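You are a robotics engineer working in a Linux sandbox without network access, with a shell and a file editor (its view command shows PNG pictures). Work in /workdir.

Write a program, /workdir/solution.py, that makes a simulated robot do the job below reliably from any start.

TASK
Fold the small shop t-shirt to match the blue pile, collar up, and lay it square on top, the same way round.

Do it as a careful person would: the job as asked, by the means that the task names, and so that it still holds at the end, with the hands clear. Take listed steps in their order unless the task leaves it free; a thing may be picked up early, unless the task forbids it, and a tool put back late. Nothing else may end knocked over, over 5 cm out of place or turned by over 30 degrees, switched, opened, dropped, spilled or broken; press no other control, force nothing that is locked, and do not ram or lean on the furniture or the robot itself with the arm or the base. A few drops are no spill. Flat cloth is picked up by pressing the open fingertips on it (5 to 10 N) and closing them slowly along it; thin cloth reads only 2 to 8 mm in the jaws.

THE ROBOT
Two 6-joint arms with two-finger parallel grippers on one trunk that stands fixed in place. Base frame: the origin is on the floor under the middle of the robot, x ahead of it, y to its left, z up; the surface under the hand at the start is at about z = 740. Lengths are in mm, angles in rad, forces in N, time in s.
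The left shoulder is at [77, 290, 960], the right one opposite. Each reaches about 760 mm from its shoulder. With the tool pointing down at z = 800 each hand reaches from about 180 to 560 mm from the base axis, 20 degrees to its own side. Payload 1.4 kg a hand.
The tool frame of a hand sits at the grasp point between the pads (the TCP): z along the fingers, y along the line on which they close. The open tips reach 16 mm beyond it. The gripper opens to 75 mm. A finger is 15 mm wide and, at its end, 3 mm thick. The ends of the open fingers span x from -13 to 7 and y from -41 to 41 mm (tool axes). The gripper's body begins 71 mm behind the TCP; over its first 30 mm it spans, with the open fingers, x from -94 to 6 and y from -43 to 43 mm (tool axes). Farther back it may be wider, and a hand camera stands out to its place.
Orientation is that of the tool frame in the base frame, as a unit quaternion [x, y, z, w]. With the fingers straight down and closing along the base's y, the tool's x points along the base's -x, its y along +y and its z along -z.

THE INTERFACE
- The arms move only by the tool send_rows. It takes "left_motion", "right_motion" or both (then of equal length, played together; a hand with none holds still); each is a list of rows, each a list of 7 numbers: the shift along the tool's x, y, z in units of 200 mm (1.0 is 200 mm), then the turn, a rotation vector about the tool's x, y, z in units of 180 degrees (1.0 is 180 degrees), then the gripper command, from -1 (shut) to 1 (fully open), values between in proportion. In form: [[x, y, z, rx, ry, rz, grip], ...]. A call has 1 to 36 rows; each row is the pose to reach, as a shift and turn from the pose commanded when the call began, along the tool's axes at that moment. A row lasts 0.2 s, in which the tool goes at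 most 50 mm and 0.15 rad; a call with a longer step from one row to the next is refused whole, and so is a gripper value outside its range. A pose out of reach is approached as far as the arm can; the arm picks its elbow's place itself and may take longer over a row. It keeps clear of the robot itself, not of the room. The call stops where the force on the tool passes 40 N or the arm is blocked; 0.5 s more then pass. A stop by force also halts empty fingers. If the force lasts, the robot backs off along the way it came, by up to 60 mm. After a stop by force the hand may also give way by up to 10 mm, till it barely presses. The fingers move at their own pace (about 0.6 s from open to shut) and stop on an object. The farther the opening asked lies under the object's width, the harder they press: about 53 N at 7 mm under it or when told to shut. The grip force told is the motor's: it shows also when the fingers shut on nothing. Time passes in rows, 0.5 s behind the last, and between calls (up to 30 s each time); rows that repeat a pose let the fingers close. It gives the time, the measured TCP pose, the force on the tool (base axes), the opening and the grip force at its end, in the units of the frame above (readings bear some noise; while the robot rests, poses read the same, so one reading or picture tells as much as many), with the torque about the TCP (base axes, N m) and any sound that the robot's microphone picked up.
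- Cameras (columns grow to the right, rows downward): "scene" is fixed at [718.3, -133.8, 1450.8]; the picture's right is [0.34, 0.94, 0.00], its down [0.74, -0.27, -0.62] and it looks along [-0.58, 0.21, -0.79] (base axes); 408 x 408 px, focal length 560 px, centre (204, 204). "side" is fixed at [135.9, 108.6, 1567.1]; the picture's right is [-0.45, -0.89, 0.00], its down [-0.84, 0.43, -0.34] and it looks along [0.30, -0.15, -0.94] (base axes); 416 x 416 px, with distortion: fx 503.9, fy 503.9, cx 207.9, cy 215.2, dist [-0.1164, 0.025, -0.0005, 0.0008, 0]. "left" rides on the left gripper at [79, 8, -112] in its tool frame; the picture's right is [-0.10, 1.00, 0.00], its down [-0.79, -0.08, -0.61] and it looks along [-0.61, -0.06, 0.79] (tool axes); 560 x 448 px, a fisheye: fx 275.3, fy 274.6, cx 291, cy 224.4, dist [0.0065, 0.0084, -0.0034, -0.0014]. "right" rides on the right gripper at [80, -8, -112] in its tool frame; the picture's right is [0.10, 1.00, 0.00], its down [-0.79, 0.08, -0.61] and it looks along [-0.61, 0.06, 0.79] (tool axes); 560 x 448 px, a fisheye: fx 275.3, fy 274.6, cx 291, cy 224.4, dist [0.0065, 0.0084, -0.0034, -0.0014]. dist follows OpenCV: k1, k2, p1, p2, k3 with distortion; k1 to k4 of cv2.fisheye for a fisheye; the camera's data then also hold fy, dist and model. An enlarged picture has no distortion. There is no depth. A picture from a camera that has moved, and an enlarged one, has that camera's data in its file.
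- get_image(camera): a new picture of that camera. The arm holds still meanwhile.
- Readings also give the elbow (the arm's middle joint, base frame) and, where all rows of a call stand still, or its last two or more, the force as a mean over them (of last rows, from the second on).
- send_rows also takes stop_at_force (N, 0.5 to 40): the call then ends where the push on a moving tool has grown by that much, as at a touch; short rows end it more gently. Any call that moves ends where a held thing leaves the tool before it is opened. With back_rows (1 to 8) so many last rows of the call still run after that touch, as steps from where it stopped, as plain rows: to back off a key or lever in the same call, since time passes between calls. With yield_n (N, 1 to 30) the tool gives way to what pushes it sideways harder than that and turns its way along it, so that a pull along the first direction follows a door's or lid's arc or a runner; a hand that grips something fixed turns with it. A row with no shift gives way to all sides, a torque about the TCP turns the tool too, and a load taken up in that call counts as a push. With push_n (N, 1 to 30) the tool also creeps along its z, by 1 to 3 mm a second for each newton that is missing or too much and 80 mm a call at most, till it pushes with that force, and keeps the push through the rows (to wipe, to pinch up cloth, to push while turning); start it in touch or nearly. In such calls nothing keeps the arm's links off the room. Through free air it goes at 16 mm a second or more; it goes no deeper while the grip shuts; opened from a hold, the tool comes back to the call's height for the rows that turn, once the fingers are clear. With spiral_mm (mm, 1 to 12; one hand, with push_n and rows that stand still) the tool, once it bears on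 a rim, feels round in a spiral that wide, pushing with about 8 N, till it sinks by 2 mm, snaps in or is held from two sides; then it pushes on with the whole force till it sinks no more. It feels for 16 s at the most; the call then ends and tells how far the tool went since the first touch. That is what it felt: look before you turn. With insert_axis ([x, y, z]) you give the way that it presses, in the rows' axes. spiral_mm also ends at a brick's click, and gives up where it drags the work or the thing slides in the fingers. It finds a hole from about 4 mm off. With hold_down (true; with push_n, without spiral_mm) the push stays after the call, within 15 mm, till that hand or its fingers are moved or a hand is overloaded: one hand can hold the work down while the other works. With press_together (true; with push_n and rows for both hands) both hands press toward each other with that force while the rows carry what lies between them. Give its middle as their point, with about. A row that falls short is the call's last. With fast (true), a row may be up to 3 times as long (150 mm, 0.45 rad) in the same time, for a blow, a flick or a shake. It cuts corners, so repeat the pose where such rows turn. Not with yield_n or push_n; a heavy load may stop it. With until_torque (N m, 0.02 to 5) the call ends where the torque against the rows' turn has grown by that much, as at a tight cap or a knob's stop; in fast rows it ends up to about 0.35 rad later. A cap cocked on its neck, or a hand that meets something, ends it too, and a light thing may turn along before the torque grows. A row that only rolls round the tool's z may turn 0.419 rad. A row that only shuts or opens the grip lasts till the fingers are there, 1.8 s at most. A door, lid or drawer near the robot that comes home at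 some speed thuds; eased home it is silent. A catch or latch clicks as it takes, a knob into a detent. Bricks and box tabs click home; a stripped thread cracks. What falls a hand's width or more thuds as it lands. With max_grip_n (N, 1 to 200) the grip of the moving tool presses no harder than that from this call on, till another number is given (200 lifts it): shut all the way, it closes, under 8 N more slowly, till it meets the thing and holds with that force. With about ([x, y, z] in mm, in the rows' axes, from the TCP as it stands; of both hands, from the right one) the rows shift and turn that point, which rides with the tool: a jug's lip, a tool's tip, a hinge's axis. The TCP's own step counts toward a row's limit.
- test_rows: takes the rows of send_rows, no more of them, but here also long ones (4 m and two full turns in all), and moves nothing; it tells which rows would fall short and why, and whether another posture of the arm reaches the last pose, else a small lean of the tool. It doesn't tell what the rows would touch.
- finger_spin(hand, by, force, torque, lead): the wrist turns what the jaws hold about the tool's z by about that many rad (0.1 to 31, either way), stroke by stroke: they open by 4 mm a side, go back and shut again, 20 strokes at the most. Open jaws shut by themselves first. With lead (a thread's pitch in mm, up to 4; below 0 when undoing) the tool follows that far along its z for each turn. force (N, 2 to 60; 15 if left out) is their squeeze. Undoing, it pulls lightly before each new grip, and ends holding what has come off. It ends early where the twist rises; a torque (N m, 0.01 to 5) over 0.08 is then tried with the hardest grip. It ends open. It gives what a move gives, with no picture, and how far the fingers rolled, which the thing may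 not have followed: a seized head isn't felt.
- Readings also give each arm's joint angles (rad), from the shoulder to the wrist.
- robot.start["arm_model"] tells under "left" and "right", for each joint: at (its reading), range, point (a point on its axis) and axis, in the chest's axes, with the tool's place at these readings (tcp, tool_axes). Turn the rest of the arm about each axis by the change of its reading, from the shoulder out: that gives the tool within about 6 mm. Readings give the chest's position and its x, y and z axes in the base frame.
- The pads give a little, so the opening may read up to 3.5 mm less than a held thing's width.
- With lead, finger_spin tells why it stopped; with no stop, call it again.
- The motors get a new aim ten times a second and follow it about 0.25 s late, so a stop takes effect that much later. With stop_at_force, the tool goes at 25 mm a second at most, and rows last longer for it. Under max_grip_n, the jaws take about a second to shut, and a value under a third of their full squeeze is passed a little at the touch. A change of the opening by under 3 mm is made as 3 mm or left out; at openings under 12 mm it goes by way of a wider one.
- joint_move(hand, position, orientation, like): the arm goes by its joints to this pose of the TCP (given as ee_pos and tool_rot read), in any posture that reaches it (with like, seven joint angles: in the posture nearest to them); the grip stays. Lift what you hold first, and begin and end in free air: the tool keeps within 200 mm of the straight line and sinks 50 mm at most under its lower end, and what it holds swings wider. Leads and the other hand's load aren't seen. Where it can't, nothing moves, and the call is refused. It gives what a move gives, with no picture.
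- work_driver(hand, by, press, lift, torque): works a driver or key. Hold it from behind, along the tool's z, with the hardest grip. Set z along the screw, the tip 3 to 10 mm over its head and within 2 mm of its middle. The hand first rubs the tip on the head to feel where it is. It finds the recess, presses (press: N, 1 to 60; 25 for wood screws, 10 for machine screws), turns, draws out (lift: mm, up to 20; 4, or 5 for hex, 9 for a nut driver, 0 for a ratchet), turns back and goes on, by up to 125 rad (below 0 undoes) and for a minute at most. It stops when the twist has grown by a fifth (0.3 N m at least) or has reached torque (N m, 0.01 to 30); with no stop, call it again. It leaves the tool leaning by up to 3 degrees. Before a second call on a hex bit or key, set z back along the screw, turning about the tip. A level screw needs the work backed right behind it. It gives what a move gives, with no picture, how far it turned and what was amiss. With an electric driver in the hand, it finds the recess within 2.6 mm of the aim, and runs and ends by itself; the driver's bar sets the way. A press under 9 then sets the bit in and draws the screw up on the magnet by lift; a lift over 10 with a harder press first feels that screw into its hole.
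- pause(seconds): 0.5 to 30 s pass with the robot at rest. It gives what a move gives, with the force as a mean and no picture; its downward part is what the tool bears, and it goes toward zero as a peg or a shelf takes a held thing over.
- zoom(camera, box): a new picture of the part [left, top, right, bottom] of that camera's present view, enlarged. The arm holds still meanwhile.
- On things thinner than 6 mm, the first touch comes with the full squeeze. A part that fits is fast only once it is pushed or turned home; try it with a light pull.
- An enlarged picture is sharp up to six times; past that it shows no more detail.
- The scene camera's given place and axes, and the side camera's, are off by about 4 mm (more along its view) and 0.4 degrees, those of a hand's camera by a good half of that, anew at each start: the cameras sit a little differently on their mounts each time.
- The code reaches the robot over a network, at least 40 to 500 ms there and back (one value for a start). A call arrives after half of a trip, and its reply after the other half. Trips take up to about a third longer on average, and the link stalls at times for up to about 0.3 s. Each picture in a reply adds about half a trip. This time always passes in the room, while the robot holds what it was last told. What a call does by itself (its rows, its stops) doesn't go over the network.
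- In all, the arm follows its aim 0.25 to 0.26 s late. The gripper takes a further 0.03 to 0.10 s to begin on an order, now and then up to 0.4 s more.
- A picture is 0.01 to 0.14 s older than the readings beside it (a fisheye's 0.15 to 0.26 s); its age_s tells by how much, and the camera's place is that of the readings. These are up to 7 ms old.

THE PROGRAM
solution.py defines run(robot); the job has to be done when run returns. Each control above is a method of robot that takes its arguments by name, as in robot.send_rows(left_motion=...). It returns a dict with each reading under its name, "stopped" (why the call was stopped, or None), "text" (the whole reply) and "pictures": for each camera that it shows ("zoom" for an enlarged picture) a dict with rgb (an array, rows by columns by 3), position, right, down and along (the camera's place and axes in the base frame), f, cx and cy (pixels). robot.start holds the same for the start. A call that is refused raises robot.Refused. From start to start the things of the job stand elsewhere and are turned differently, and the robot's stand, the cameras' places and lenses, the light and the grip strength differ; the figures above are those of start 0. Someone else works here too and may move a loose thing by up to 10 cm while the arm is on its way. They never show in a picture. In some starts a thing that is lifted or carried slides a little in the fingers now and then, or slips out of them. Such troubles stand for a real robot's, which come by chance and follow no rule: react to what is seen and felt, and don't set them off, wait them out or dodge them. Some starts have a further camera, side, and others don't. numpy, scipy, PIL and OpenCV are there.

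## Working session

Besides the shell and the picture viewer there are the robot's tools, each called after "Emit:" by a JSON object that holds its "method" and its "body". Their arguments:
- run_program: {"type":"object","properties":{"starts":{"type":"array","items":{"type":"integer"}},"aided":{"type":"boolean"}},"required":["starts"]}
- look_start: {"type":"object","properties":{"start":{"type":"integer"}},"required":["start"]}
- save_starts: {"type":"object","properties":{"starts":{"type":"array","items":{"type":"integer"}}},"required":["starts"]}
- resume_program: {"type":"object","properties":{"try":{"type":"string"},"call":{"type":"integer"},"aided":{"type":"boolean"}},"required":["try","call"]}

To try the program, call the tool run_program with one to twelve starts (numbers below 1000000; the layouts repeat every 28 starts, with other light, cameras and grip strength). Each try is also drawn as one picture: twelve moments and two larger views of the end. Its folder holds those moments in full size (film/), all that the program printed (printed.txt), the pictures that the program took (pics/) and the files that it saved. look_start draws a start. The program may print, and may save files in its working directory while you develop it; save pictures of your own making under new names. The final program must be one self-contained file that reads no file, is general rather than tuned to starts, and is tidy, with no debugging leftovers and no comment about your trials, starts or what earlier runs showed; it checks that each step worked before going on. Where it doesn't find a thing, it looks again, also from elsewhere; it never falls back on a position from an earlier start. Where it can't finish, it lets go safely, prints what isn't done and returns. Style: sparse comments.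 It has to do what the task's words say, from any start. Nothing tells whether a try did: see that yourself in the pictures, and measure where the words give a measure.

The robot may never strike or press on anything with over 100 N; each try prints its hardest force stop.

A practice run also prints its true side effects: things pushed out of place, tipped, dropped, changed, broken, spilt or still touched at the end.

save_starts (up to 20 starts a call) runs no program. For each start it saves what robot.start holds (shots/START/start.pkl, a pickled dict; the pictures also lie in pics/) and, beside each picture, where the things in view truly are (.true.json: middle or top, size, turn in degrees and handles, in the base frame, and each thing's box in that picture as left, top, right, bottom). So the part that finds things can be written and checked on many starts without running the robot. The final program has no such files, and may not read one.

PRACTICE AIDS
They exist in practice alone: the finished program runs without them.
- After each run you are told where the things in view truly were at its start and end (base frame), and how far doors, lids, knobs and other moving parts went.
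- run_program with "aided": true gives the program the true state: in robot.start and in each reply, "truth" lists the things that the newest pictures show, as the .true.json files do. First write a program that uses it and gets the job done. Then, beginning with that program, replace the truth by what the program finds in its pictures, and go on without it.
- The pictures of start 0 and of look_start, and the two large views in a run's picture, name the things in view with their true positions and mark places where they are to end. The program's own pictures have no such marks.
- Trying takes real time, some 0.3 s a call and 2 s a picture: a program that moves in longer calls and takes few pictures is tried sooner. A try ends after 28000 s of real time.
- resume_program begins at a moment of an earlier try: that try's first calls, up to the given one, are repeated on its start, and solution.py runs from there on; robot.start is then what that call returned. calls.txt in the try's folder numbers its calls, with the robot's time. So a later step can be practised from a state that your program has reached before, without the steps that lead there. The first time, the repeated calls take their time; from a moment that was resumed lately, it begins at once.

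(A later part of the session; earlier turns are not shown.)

View /workdir/v/m0.png

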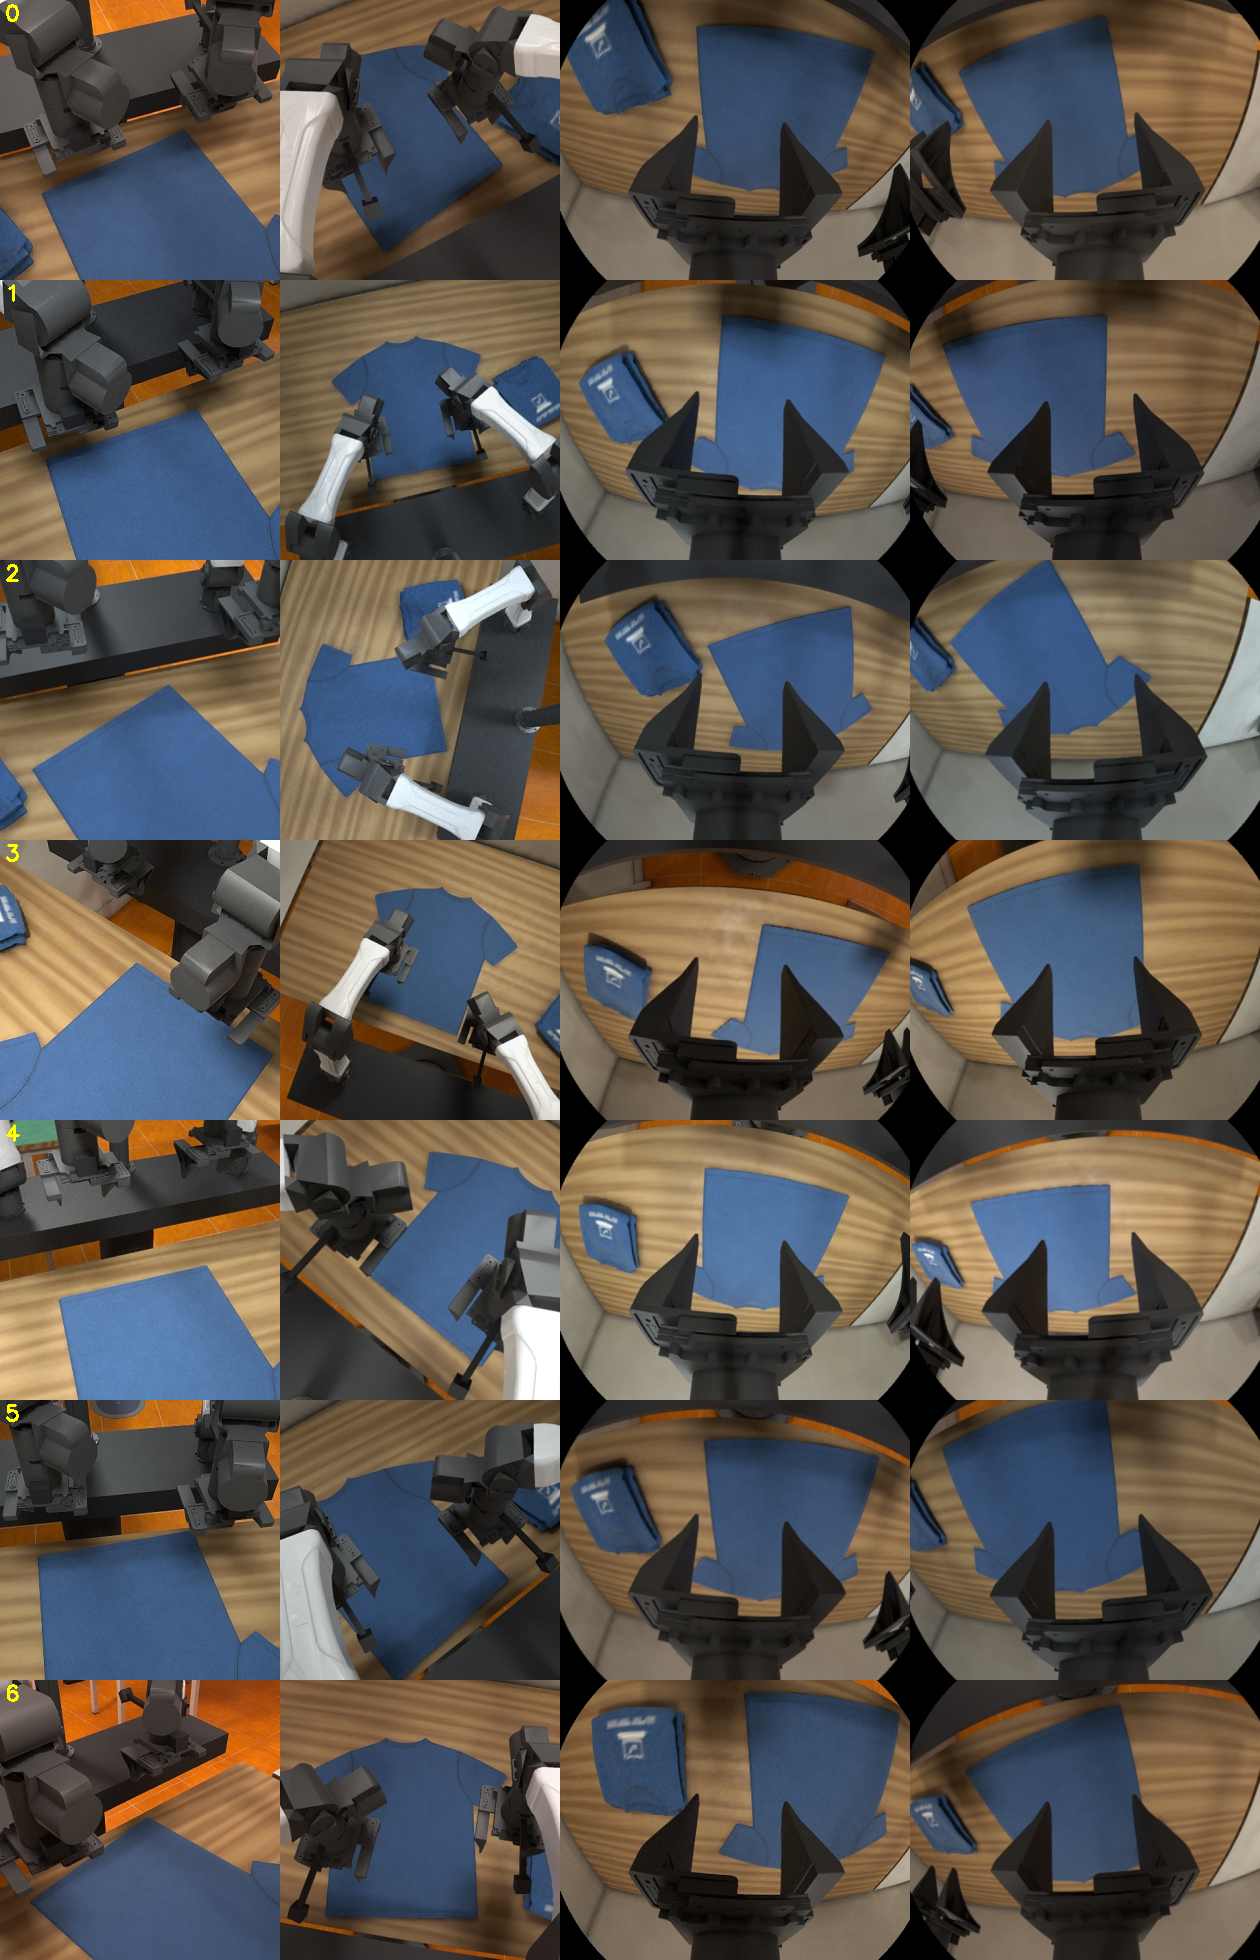

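View /workdir/v/m7.png

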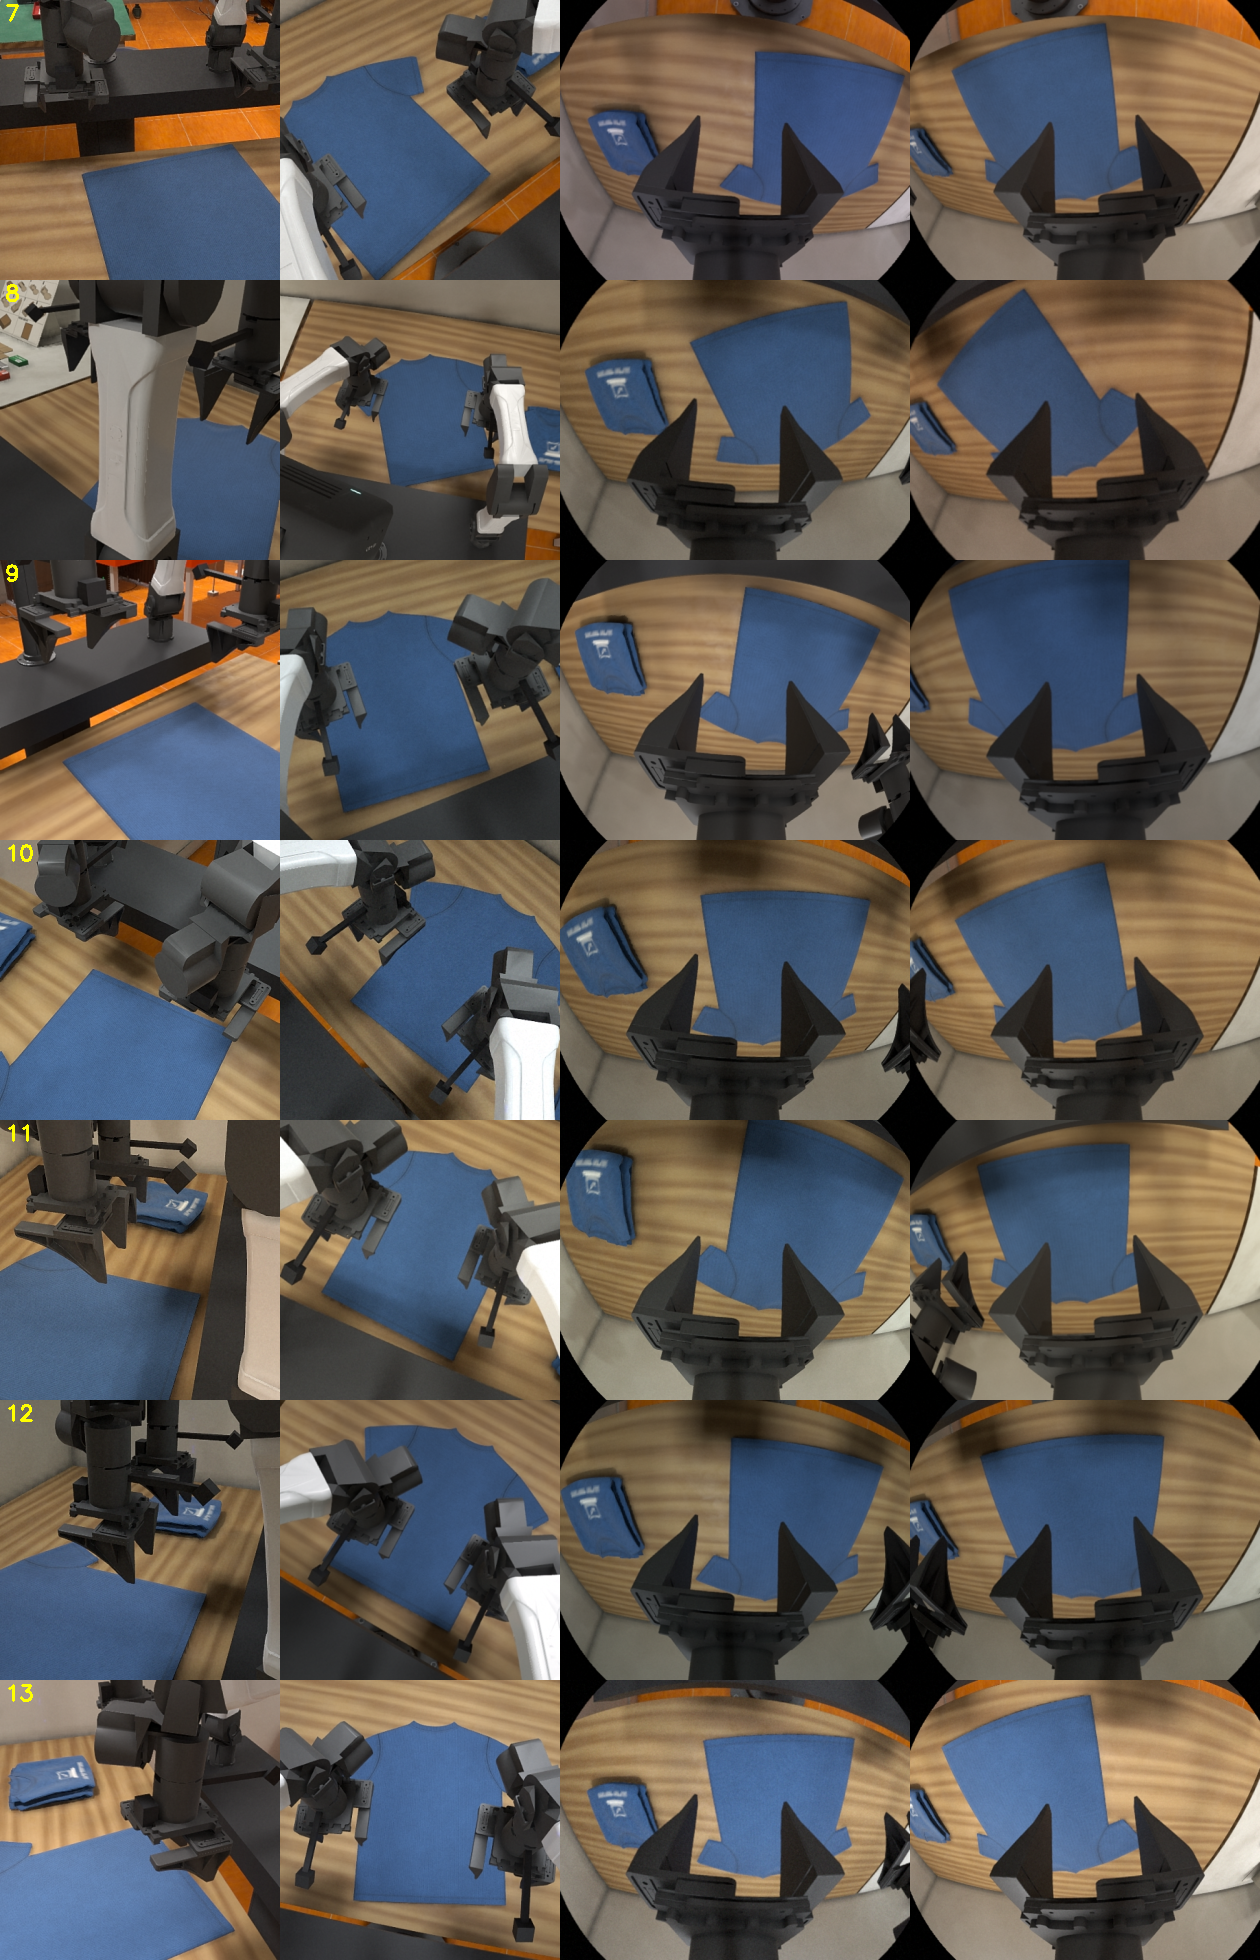

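```bash
cd /workdir; cat > kin.py <<'E'
import pickle,numpy as np
from scipy.spatial.transform import Rotation as Rot
from scipy.optimize import least_squares
d=pickle.load(open('/workdir/shots/0/start.pkl','rb'))
M=d['arm_model']; CH=np.array([0,0,960.])
def fk(h,q,frames=False):
    m=M[h]; R=np.eye(3); t=np.zeros(3); pts=[]
    for i in range(7):
        a=np.array(m['axis'][i]); p=np.array(m['point'][i])
        pts.append(R@p+t+CH)
        if not a.any(): continue
        Ri=Rot.from_rotvec(a/np.linalg.norm(a)*(q[i]-m['at'][i])).as_matrix()
        t=t+R@(p-Ri@p); R=R@Ri
    P=R@np.array(m['tcp'])+t+CH; Q=R@np.array(m['tool_axes']).T
    return (P,Q,pts) if frames else (P,Q)
def ik(h,P,Q,q0=None):
    m=M[h]; idx=[0,1,3,4,5,6]; rg=np.array(m['range'])[idx]
    q0=np.array(m['at'] if q0 is None else q0)
    def f(x):
        q=np.zeros(7); q[idx]=x; p,R=fk(h,q)
        return np.r_[p-P,200*Rot.from_matrix(R@Q.T).as_rotvec()]
    r=least_squares(f,np.clip(q0[idx],rg[:,0]+1e-3,rg[:,1]-1e-3),bounds=(rg[:,0],rg[:,1]),max_nfev=60)
    q=np.zeros(7); q[idx]=r.x
    return q,np.linalg.norm(r.fun)
R0=np.array([[-1,0,0],[0,1,0],[0,0,-1.]]).T
def ori(yaw,tilt=0,side=0):
    return Rot.from_euler('z',yaw,degrees=True).as_matrix()@Rot.from_euler('y',-tilt,degrees=True).as_matrix()@Rot.from_euler('x',side,degrees=True).as_matrix()@R0
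if __name__=='__main__':
    np.set_printoptions(precision=2,suppress=True)
    h='right'
    for z in (755,850,950,1050):
      for tilt in (-30,-15,0,15,30,45,60):
        ok=[r for r in range(60,800,20) if ik(h,np.array([60+r,-300,z]),ori(0,tilt))[1]<1]
        print(z,tilt,(min(ok),max(ok)) if ok else None)
    P,Q,pts=fk(h,[0,0,0,np.pi/2,0,np.pi/2,0],True); print(P,Q,np.array(pts))
E
python3 kin.py
```

```text
755 -30 (60, 360)
755 -15 (60, 420)
755 0 (60, 480)
755 15 (120, 540)
755 30 (200, 600)
755 45 (260, 660)
755 60 (320, 720)
850 -30 (60, 300)
850 -15 (60, 400)
850 0 (60, 460)
850 15 (60, 520)
850 30 (80, 600)
850 45 (140, 660)
850 60 (280, 720)
950 -30 (60, 160)
950 -15 (60, 300)
950 0 (60, 400)
950 15 (60, 500)
950 30 (60, 560)
950 45 (80, 640)
950 60 (160, 700)
1050 -30 None
1050 -15 None
1050 0 None
1050 15 (120, 400)
1050 30 (80, 500)
1050 45 (60, 580)
1050 60 (60, 660)
[ 565.22 -299.98 1240.13] [[ 0. -0.  1.]
 [ 0.  1.  0.]
 [-1.  0.  0.]] [[  60.   -300.    919.1 ]
 [  79.95 -299.97  960.  ]
 [  79.95 -299.97  960.  ]
 [  80.01 -299.97 1224.02]
 [ 324.95 -299.94 1284.01]
 [ 398.96 -300.   1323.5 ]
 [ 434.25 -299.96 1284.1 ]]
```

Emit:
{"method": "save_starts", "body": {"starts": [28,29,30,131,1032,5033,70034,300035,999036]}}

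```text
shots/28: start.pkl, pics/000_scene.true.json, pics/000_right.true.json, pics/000_left.true.json, pics/000_side.true.json
shots/29: start.pkl, pics/000_scene.true.json, pics/000_right.true.json, pics/000_left.true.json, pics/000_side.true.json
shots/30: start.pkl, pics/000_scene.true.json, pics/000_right.true.json, pics/000_left.true.json, pics/000_side.true.json
shots/131: start.pkl, pics/000_scene.true.json, pics/000_right.true.json, pics/000_left.true.json, pics/000_side.true.json
shots/1032: start.pkl, pics/000_scene.true.json, pics/000_right.true.json, pics/000_left.true.json, pics/000_side.true.json
shots/5033: start.pkl, pics/000_scene.true.json, pics/000_right.true.json, pics/000_left.true.json, pics/000_side.true.json
shots/70034: start.pkl, pics/000_scene.true.json, pics/000_right.true.json, pics/000_left.true.json, pics/000_side.true.json
shots/300035: start.pkl, pics/000_scene.true.json, pics/000_right.true.json, pics/000_left.true.json, pics/000_side.true.json
shots/999036: start.pkl, pics/000_scene.true.json, pics/000_right.true.json, pics/000_left.true.json, pics/000_side.true.json
```

```bash
cd /workdir; cat > lib0.py <<'E'
import numpy as np, cv2, pickle
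from scipy.spatial.transform import Rotation as Rot
np.set_printoptions(precision=1,suppress=True,linewidth=150)
R0=np.diag([-1.,1,-1])
def ori(yaw,tilt=0,roll=0):
    return Rot.from_euler('ZYZ',[yaw,-tilt,roll],degrees=True).as_matrix()@R0
BASE={'left':np.array([60,300.]),'right':np.array([60,-300.])}
def az(h,p):
    d=np.array(p[:2])-BASE[h]; return np.degrees(np.arctan2(d[1],d[0]))
class Bot:
    def __init__(s,robot):
        s.r=robot; s.last=robot.start; s.cmd={}; s.grip={}; s.log=[]
        for h in BASE:
            s.cmd[h]=s.pose(h); s.grip[h]=1.0 if s.last[h+'_width']>70 else (-1 if s.last[h+'_width']<12 else s.last[h+'_width']/37.5-1)
    def pose(s,h):
        return np.array(s.last[h+'_ee_pos'],float),Rot.from_quat(s.last[h+'_tool_rot']).as_matrix()
    def show(s,tag,hs=BASE):
        for h in hs:
            p,R=s.pose(h)
            print(f"{tag} t={s.last['time_s']:.1f} {h} p={p} err={p-s.cmd[h][0]} rerr={np.degrees(Rot.from_matrix(R@s.cmd[h][1].T).as_rotvec())} F={np.array(s.last[h+'_contact_force'])} w={s.last[h+'_width']} gf={s.last[h+'_finger_force']} stop={s.last['stopped']}")
    def rows(s,poses,**kw):
        n=len(next(iter(poses.values())))
        for i in range(0,n,36):
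            a={}
            for h,ps in poses.items():
                P,R=s.cmd[h]
                a[h+'_motion']=[[*map(float,R.T@(p-P)/200),*map(float,Rot.from_matrix(R.T@Q).as_rotvec()/np.pi),float(g)] for p,Q,g in ps[i:i+36]]
            s.last=s.r.send_rows(**a,**kw); s.keep()
            for h,ps in poses.items():
                p,Q,g=ps[i:i+36][-1]; s.cmd[h]=(p,Q); s.grip[h]=g
            if s.last['stopped']: return False
        return True
    def keep(s):
        s.log.append(s.last)
    def move(s,step=35,n=None,hold=0,kw={},**t):
        need=1
        for h,v in t.items():
            P,R=s.cmd[h]; need=max(need,np.linalg.norm(np.array(v[0])-P)/step,Rot.from_matrix(R.T@v[1]).magnitude()/0.13)
        n=n or int(np.ceil(need)); o={}
        for h,v in t.items():
            P,R=s.cmd[h]; w=Rot.from_matrix(R.T@v[1]).as_rotvec(); g=v[2] if len(v)>2 else s.grip[h]
            o[h]=[(P+(np.array(v[0])-P)*min(k/n,1),R@Rot.from_rotvec(w*min(k/n,1)).as_matrix(),s.grip[h]+(g-s.grip[h])*min(k/n,1)) for k in range(1,n+1+hold)]
        return s.rows(o,**kw)
    def pic(s,*cams):
        for c in cams:
            r=s.r.get_image(camera=c); s.log.append(r)
        return r
    def save(s):
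        pickle.dump(s.log,open('log.pkl','wb'))
E
cat > e1.py <<'E'
def run(robot):
    b=Bot(robot)
    T=robot.start['truth']; print(T)
    sh=[t for t in T if 'own_corners' in t][0]
    c=np.array(sh['own_corners'])
    p=c[0]+[35,25,0]
    R=ori(0)
    b.move(right=([p[0],p[1],790],R),left=([300,350,950],ori(0))); b.show('above'); print(b.last['text']); print(b.last.keys())
    b.pic('right')
    b.move(step=8,right=([p[0],p[1],735],R),kw=dict(stop_at_force=5)); b.show('touch',['right']); print(b.last['text'])
    P=b.cmd['right'][0]
    b.move(n=4,right=(P,R),kw=dict(push_n=7)); b.show('push',['right']); print(b.last['text'])
    b.pic('right')
    b.move(n=10,hold=2,right=(P,R,-1),kw=dict(push_n=7)); b.show('close',['right']); print(b.last['text'])
    b.pic('right','scene')
    b.move(right=(P+[0,0,100],R)); b.show('lift',['right']); print(b.last['text'])
    b.pic('right','scene','side','left')
    b.move(right=(P+[0,100,230],R)); b.show('lift',['right'])
    b.pic('right','scene','side','left')
    b.move(right=(P+[0,100,230],R,1),n=3); b.show('open',['right'])
    b.pic('right','scene','side','left')
    print(b.log[-1].get('truth'))
    b.save()
E
cat lib0.py e1.py > solution.py
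```

```text
(no output)
```

Emit:
{"method": "run_program", "body": {"starts": [1], "aided": true}}

```text
start 1: the program ran to its end; ended at 29 s after 23 calls; force stops 0; side effects: none; picture: runs/005_start1/film.png
truly, at the start (base frame, mm): small shop t-shirt middle [505.0, -23.0, 742.0], its own corners (two of the hem, then the upper outer ends) [[236.0, -192.0, 742.0], [255.0, 172.0, 743.0], [646.0, 244.0, 743.0], [617.0, -304.0, 743.0]], the middle of its top edge [729.0, -35.0, 742.0], 100% lying open; folded blue t-shirt middle [424.0, -450.0, 771.0], turned -70.0 degrees; folded blue t-shirt middle [433.0, -438.0, 750.0], turned -73.0 degrees
truly, at the end (base frame, mm): small shop t-shirt middle [443.0, -24.0, 746.0], its own corners (two of the hem, then the upper outer ends) [[172.0, -90.0, 742.0], [221.0, 88.0, 744.0], [607.0, 219.0, 743.0], [443.0, -257.0, 741.0]], the middle of its top edge [652.0, -62.0, 742.0], 76% lying open; folded blue t-shirt middle [424.0, -450.0, 771.0], turned -70.0 degrees
17.6
left_ee_pos: [298.4, 349.6, 949.5]
left_tool_rot: [-0.002, 1.0, 0.004, -0.006]
left_contact_force: [0.5, 0.1, 0.4]
left_mean force: [0.01, -0.23, 0.06]
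left_torque: [0.0, 0.02, 0.02]
left_width: 75.0
left_finger_force: 0.2
left_joint angles: [-0.168, 0.073, 0.0, 1.873, 1.206, 1.581, -0.164]
left_elbow: [98.9, 307.0, 1223.0]
right_ee_pos: [275.3, -149.7, 756.3]
right_tool_rot: [-0.001, 0.999, 0.039, 0.002]
right_contact_force: [-1.7, 0.2, 10.5]
right_mean force: [-1.39, -0.13, 9.16]
right_torque: [0.02, -0.04, 0.05]
right_width: 3.4
right_finger_force: 54.3
right_joint angles: [0.487, 0.459, 0.0, 2.271, 0.372, 1.503, 0.487]
right_elbow: [181.0, -235.9, 1197.2]
right joints allow a turn about the tool's z of: [1.571, -2.618]
chest position: [-0.1, -0.0, 960.1]
chest axes: [[1.0, 0.0, 0.0001], [0.0, 1.0, -0.0001], [-0.0001, 0.0001, 1.0]]
lift t=20.0 right p=[ 279.7 -155.8  837.4] err=[ 8.7 11.2  2.4] rerr=[ 2.7 -1.8 -0. ] F=[-0.7  1.5 -2. ] w=3.4 gf=54.1 stop=None
time_s: 20.0
left_ee_pos: [298.4, 349.6, 949.5]
left_tool_rot: [-0.002, 1.0, 0.004, -0.006]
left_contact_force: [0.3, -0.1, 0.2]
left_torque: [-0.02, 0.02, -0.01]
left_width: 75.0
left_finger_force: 0.1
left_joint angles: [-0.168, 0.073, 0.0, 1.873, 1.206, 1.581, -0.164]
left_elbow: [98.9, 307.0, 1223.0]
right_ee_pos: [279.7, -155.8, 837.4]
right_tool_rot: [0.0, 1.0, 0.024, 0.016]
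right_contact_force: [-0.7, 1.5, -2.0]
right_torque: [0.11, -0.02, -0.01]
right_width: 3.4
right_finger_force: 54.1
right_joint angles: [0.485, 0.222, 0.0, 2.173, 0.7, 1.545, 0.485]
right_elbow: [128.8, -263.7, 1218.0]
right joints allow a turn about the tool's z of: [1.571, -2.618]
chest position: [-0.0, -0.1, 960.1]
chest axes: [[1.0, 0.0, 0.0], [0.0, 1.0, 0.0], [0.0, 0.0, 1.0]]
lift t=23.6 right p=[278.8 -60.3 977. ] err=[ 7.8  6.7 12. ] rerr=[ 3.7 -2.3  1. ] F=[-2.5 -3.  -1.3] w=3.4 gf=54.1 stop=None
open t=27.3 right p=[271.2 -66.6 976.8] err=[ 0.2  0.4 11.8] rerr=[ 1.4 -0.2  0.2] F=[-2.1 -2.8 -1.6] w=75.0 gf=0.1 stop=None
[{'name': 'small shop t-shirt', 'centre': [443.0, -24.0, 746.0], 'corners': [[221.0, 88.0, 744.0], [431.0, -257.0, 742.0], [647.0, -122.0, 742.0], [596.0, 226.0, 743.0]], 'top_z': 774.0, 'own_corners': [[172.0, -90.0, 742.0], [221.0, 88.0, 744.0], [607.0, 219.0, 743.0], [443.0, -257.0, 741.0]], 'lies_open': 0.76, 'neck': [652.0, -62.0, 742.0]}, {'name': 'folded blue t-shirt', 'centre': [424.0, -450.0, 771.0], 'size': [215.0, 244.0, 21.0], 'yaw': -70.0, 'tilt': 0, 'foot_top_z': [761.0, 781.0]}]
```

```bash
cd /workdir; ls runs/*; 
```

```text
runs/002_start1:
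pics

runs/005_start1:
calls.txt
film
film.png
log.pkl
pics
printed.txt
solution.py
```

View /workdir/runs/005_start1/film.png

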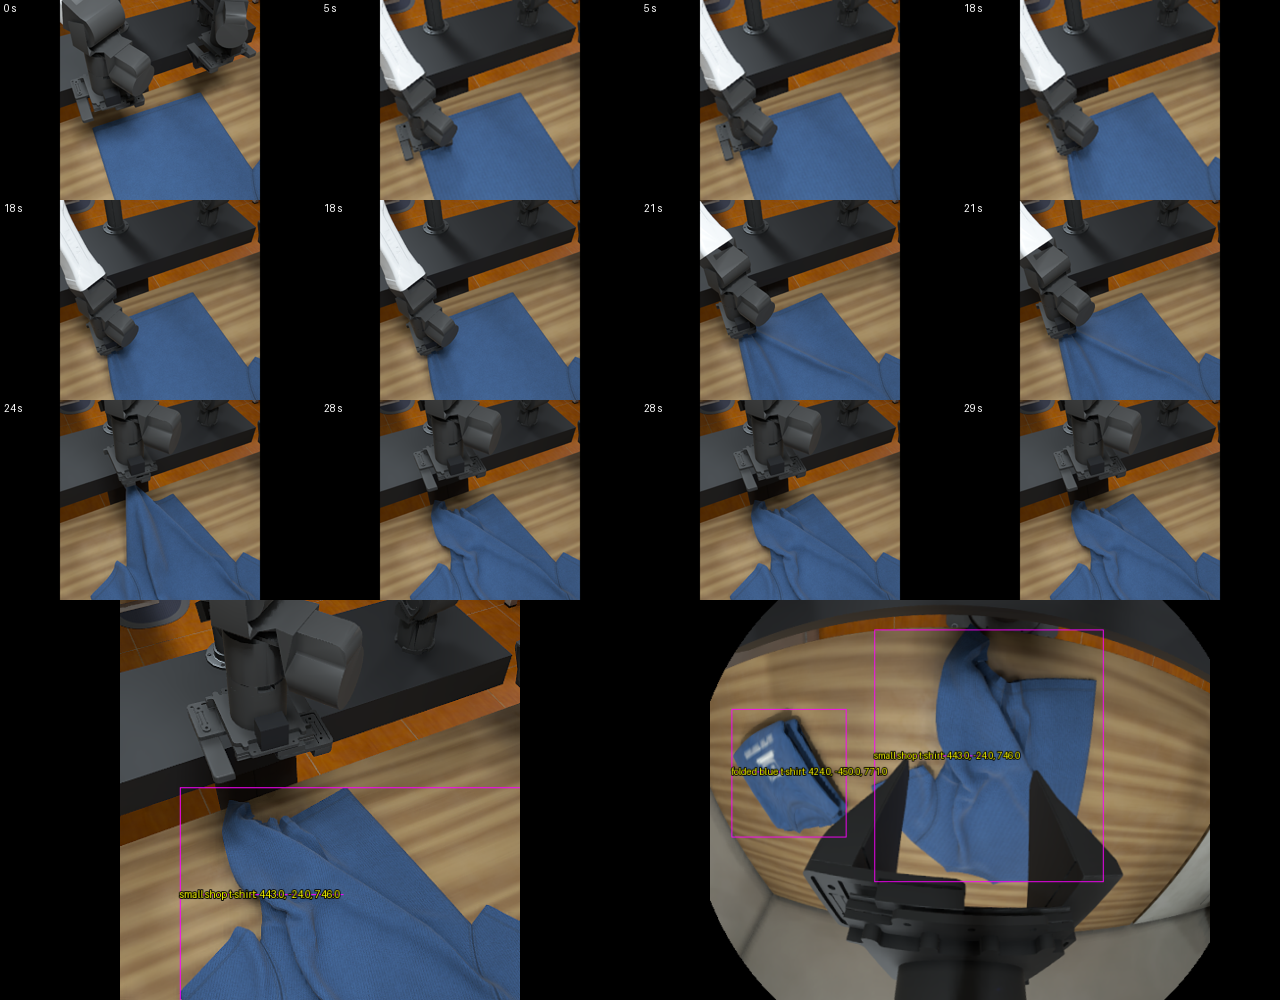

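```bash
cd /workdir/runs/005_start1; cat calls.txt | cut -c1-200; ls pics film; grep -E "^(above|touch|push|close|lift|open|dict)" printed.txt; grep -vE "^(left_|right_|chest|time_s|above|touch|push|close|lift|open)" printed.txt | cut -c1-300
```

```text
1 2.1 s send_rows
2 2.4 s get_image
3 5.4 s send_rows
4 7.0 s send_rows
5 7.2 s get_image
6 17.6 s send_rows
7 18.0 s get_image
8 18.4 s get_image
9 20.0 s send_rows
10 20.3 s get_image
11 20.7 s get_image
12 21.2 s get_image
13 21.6 s get_image
14 23.6 s send_rows
15 23.8 s get_image
16 24.3 s get_image
17 24.7 s get_image
18 25.1 s get_image
19 27.3 s send_rows
20 27.6 s get_image
21 28.0 s get_image
22 28.4 s get_image
23 28.9 s get_image
film:
00_0s.png
01_5s.png
02_5s.png
03_18s.png
04_18s.png
05_18s.png
06_21s.png
07_21s.png
08_24s.png
09_28s.png
10_28s.png
11_29s.png

pics:
000_left.json
000_left.png
000_right.json
000_right.png
000_scene.json
000_scene.png
000_side.json
000_side.png
002_right.json
002_right.png
006_right.json
006_right.png
009_right.json
009_right.png
010_scene.json
010_scene.png
012_right.json
012_right.png
013_scene.json
013_scene.png
014_side.json
014_side.png
015_left.json
015_left.png
017_right.json
017_right.png
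018_scene.json
018_scene.png
019_side.json
019_side.png
020_left.json
020_left.png
022_right.json
022_right.png
023_scene.json
023_scene.png
024_side.json
024_side.png
025_left.json
025_left.png
above t=2.1 left p=[298.3 347.7 949.7] err=[-1.7 -2.3 -0.3] rerr=[0.6 0.6 1.9] F=[2.2 0.6 0.4] w=75.0 gf=0.1 stop=None
above t=2.1 right p=[ 266.5 -165.6  797. ] err=[-4.5  1.4  7. ] rerr=[-0.   1.1 -0.1] F=[-0.9  0.6  1.8] w=75.0 gf=0.1 stop=None
dict_keys(['stopped', 'text', 'time_s', 'left_ee_pos', 'left_tool_rot', 'left_contact_force', 'left_torque', 'left_width', 'left_finger_force', 'left_joint angles', 'left_elbow', 'right_ee_pos', 'right_tool_rot', 'right_contact_force', 'right_torque', 'right_width', 'right_finger_force', 'right_joint angles', 'right_elbow', "left joints allow a turn about the tool's z of", "right joints allow a turn about the tool's z of", 'chest position', 'chest axes', 'truth', 'pictures'])
touch t=5.4 right p=[ 272.3 -161.8  758.8] err=[ 1.3  5.2 23.8] rerr=[ 0.9 -0.2  0.1] F=[-0.1 -1.1  2.4] w=74.9 gf=0.2 stop=stopped in row 7 (right hand): the force on the tool changed by as much as was asked; the commanded pose now lies on the row's line, as far along as the tool got
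push t=7.0 right p=[ 272.9 -161.1  757.8] err=[ 1.9  5.9 22.8] rerr=[ 1.  -0.3  0.2] F=[-0.9 -1.2  7. ] w=74.9 gf=0.0 stop=None
close t=17.6 right p=[ 275.3 -149.7  756.3] err=[ 4.3 17.3 21.3] rerr=[ 4.5 -0.2  0.1] F=[-1.7  0.2 10.5] w=3.4 gf=54.3 stop=None
lift t=20.0 right p=[ 279.7 -155.8  837.4] err=[ 8.7 11.2  2.4] rerr=[ 2.7 -1.8 -0. ] F=[-0.7  1.5 -2. ] w=3.4 gf=54.1 stop=None
lift t=23.6 right p=[278.8 -60.3 977. ] err=[ 7.8  6.7 12. ] rerr=[ 3.7 -2.3  1. ] F=[-2.5 -3.  -1.3] w=3.4 gf=54.1 stop=None
open t=27.3 right p=[271.2 -66.6 976.8] err=[ 0.2  0.4 11.8] rerr=[ 1.4 -0.2  0.2] F=[-2.1 -2.8 -1.6] w=75.0 gf=0.1 stop=None
[{'name': 'small shop t-shirt', 'centre': [505.0, -23.0, 742.0], 'corners': [[236.0, -192.0, 742.0], [617.0, -304.0, 743.0], [646.0, 244.0, 743.0], [255.0, 172.0, 743.0]], 'top_z': 747.0, 'own_corners': [[236.0, -192.0, 742.0], [255.0, 172.0, 743.0], [646.0, 244.0, 743.0], [617.0, -304.0, 743.0]], '
left joints allow a turn about the tool's z of: [1.92, -2.269]
right joints allow a turn about the tool's z of: [1.571, -2.269]
dict_keys(['stopped', 'text', 'time_s', 'left_ee_pos', 'left_tool_rot', 'left_contact_force', 'left_torque', 'left_width', 'left_finger_force', 'left_joint angles', 'left_elbow', 'right_ee_pos', 'right_tool_rot', 'right_contact_force', 'right_torque', 'right_width', 'right_finger_force', 'right_join
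right joints allow a turn about the tool's z of: [1.571, -2.269]
stopped in row 7 (right hand): the force on the tool changed by as much as was asked; the commanded pose now lies on the row's line, as far along as the tool got
right joints allow a turn about the tool's z of: [1.571, -2.269]
right joints allow a turn about the tool's z of: [1.571, -2.618]
right joints allow a turn about the tool's z of: [1.571, -2.618]
[{'name': 'small shop t-shirt', 'centre': [443.0, -24.0, 746.0], 'corners': [[221.0, 88.0, 744.0], [431.0, -257.0, 742.0], [647.0, -122.0, 742.0], [596.0, 226.0, 743.0]], 'top_z': 774.0, 'own_corners': [[172.0, -90.0, 742.0], [221.0, 88.0, 744.0], [607.0, 219.0, 743.0], [443.0, -257.0, 741.0]], 'lie
```

```bash
cd /workdir; cat > tile.py <<'E'
import sys,cv2,numpy as np,glob,os
def tile(files,out,cols=3,H=400):
    ims=[]
    for f in files:
        im=cv2.imread(f) if isinstance(f,str) else f
        W=int(H*1.25); s=min(H/im.shape[0],W/im.shape[1]); im=cv2.resize(im,None,fx=s,fy=s,interpolation=cv2.INTER_AREA if s<1 else cv2.INTER_CUBIC)
        c=np.zeros((H,W,3),np.uint8); c[:im.shape[0],:im.shape[1]]=im[:H,:W]
        if isinstance(f,str): cv2.putText(c,os.path.basename(f)[:-4],(4,16),0,0.55,(0,255,255),2)
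        ims.append(c)
    while len(ims)%cols: ims.append(np.zeros_like(ims[0]))
    cv2.imwrite(out,np.vstack([np.hstack(ims[i:i+cols]) for i in range(0,len(ims),cols)]))
if __name__=='__main__':
    tile(sys.argv[3:],'/workdir/v/t.png',int(sys.argv[1]),int(sys.argv[2]))
E
cd runs/005_start1/pics; python3 ../../../tile.py 3 400 002_right.png 006_right.png 009_right.png 012_right.png 014_side.png 015_left.png 017_right.png 019_side.png 020_left.png
```

```text
(no output)
```

View /workdir/v/t.png

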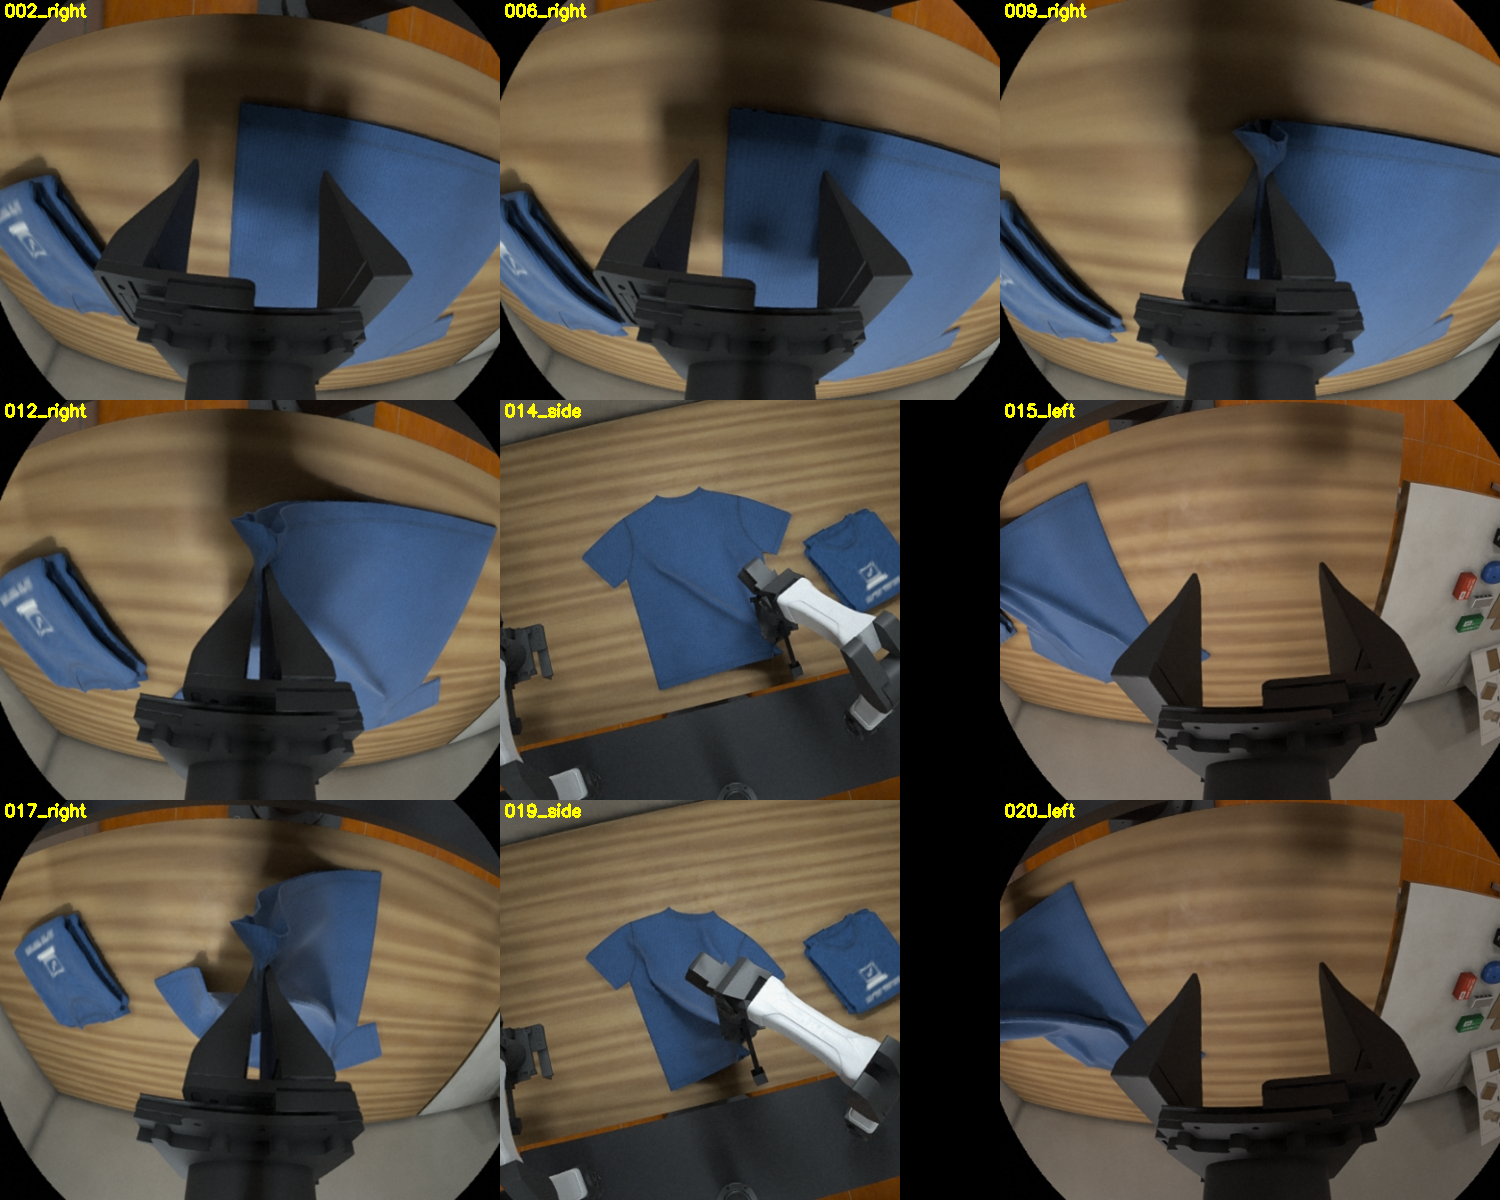

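```bash
cd /workdir; which gcc g++ cc clang; python3 -c "import numba" ; pip list 2>/dev/null | head -30; cat > cam.py <<'E'
import numpy as np, cv2
def project(c,P):
    d=np.asarray(P,float)-c['position']
    x,y,z=d@c['right'],d@c['down'],d@c['along']
    k=c.get('dist'); fy=c.get('fy',c['f'])
    if c.get('model')=='fisheye':
        r=np.hypot(x,y)+1e-9; t=np.arctan2(r,z); t2=t*t
        s=t*(1+t2*(k[0]+t2*(k[1]+t2*(k[2]+t2*k[3]))))/r; a,b=x*s,y*s; ok=t<1.15
    else:
        zz=np.maximum(z,1e-3); a,b=x/zz,y/zz; r2=a*a+b*b; ok=(z>0)&(r2<1.2)
        if k is not None:
            g=1+r2*(k[0]+r2*(k[1]+r2*k[4])); a,b=a*g+2*k[2]*a*b+k[3]*(r2+2*a*a),b*g+k[2]*(r2+2*b*b)+2*k[3]*a*b
    u,v=c['cx']+c['f']*a,c['cy']+fy*b
    return np.where(ok,u,-99),np.where(ok,v,-99)
def ortho(c,z=742,box=(100,900,-750,500),res=2):
    X,Y=np.meshgrid(np.arange(box[1],box[0],-res),np.arange(box[3],box[2],-res),indexing='ij')
    u,v=project(c,np.stack([X,Y,np.full(X.shape,z)],-1))
    return cv2.remap(c['rgb'],(u-.5).astype('f4'),(v-.5).astype('f4'),cv2.INTER_CUBIC)
def opx(p,box=(100,900,-750,500),res=2):
    return int(round((box[3]-p[1])/res)),int(round((box[1]-p[0])/res))
E
cat > o1.py <<'E'
import pickle,json,glob,sys
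from cam import *
rows=[]
for s in map(int,sys.argv[1:]):
    d=pickle.load(open(f'shots/{s}/start.pkl','rb')); th=[]
    for f in glob.glob(f'shots/{s}/pics/*.true.json'): th+=json.load(open(f))['things']
    r=[]
    for c in ['side','right','left']:
        o=ortho(d['pictures'][c]).copy()
        for t in th:
            if 'own_corners' in t:
                for p in t['own_corners']+[t['neck']]: cv2.circle(o,opx(p),3,(255,0,0),-1)
        r.append(o)
    rows.append(np.hstack(r))
cv2.imwrite('v/t.png',np.vstack(rows)[:,:,::-1])
E
python3 o1.py 1 2 4 7
```

```text
which: no gcc in (/usr/local/sbin:/usr/local/bin:/usr/sbin:/usr/bin:/sbin:/bin)
which: no g++ in (/usr/local/sbin:/usr/local/bin:/usr/sbin:/usr/bin:/sbin:/bin)
which: no cc in (/usr/local/sbin:/usr/local/bin:/usr/sbin:/usr/bin:/sbin:/bin)
which: no clang in (/usr/local/sbin:/usr/local/bin:/usr/sbin:/usr/bin:/sbin:/bin)
Traceback (most recent call last):
  File "<string>", line 1, in <module>
    import numba
ModuleNotFoundError: No module named 'numba'
```

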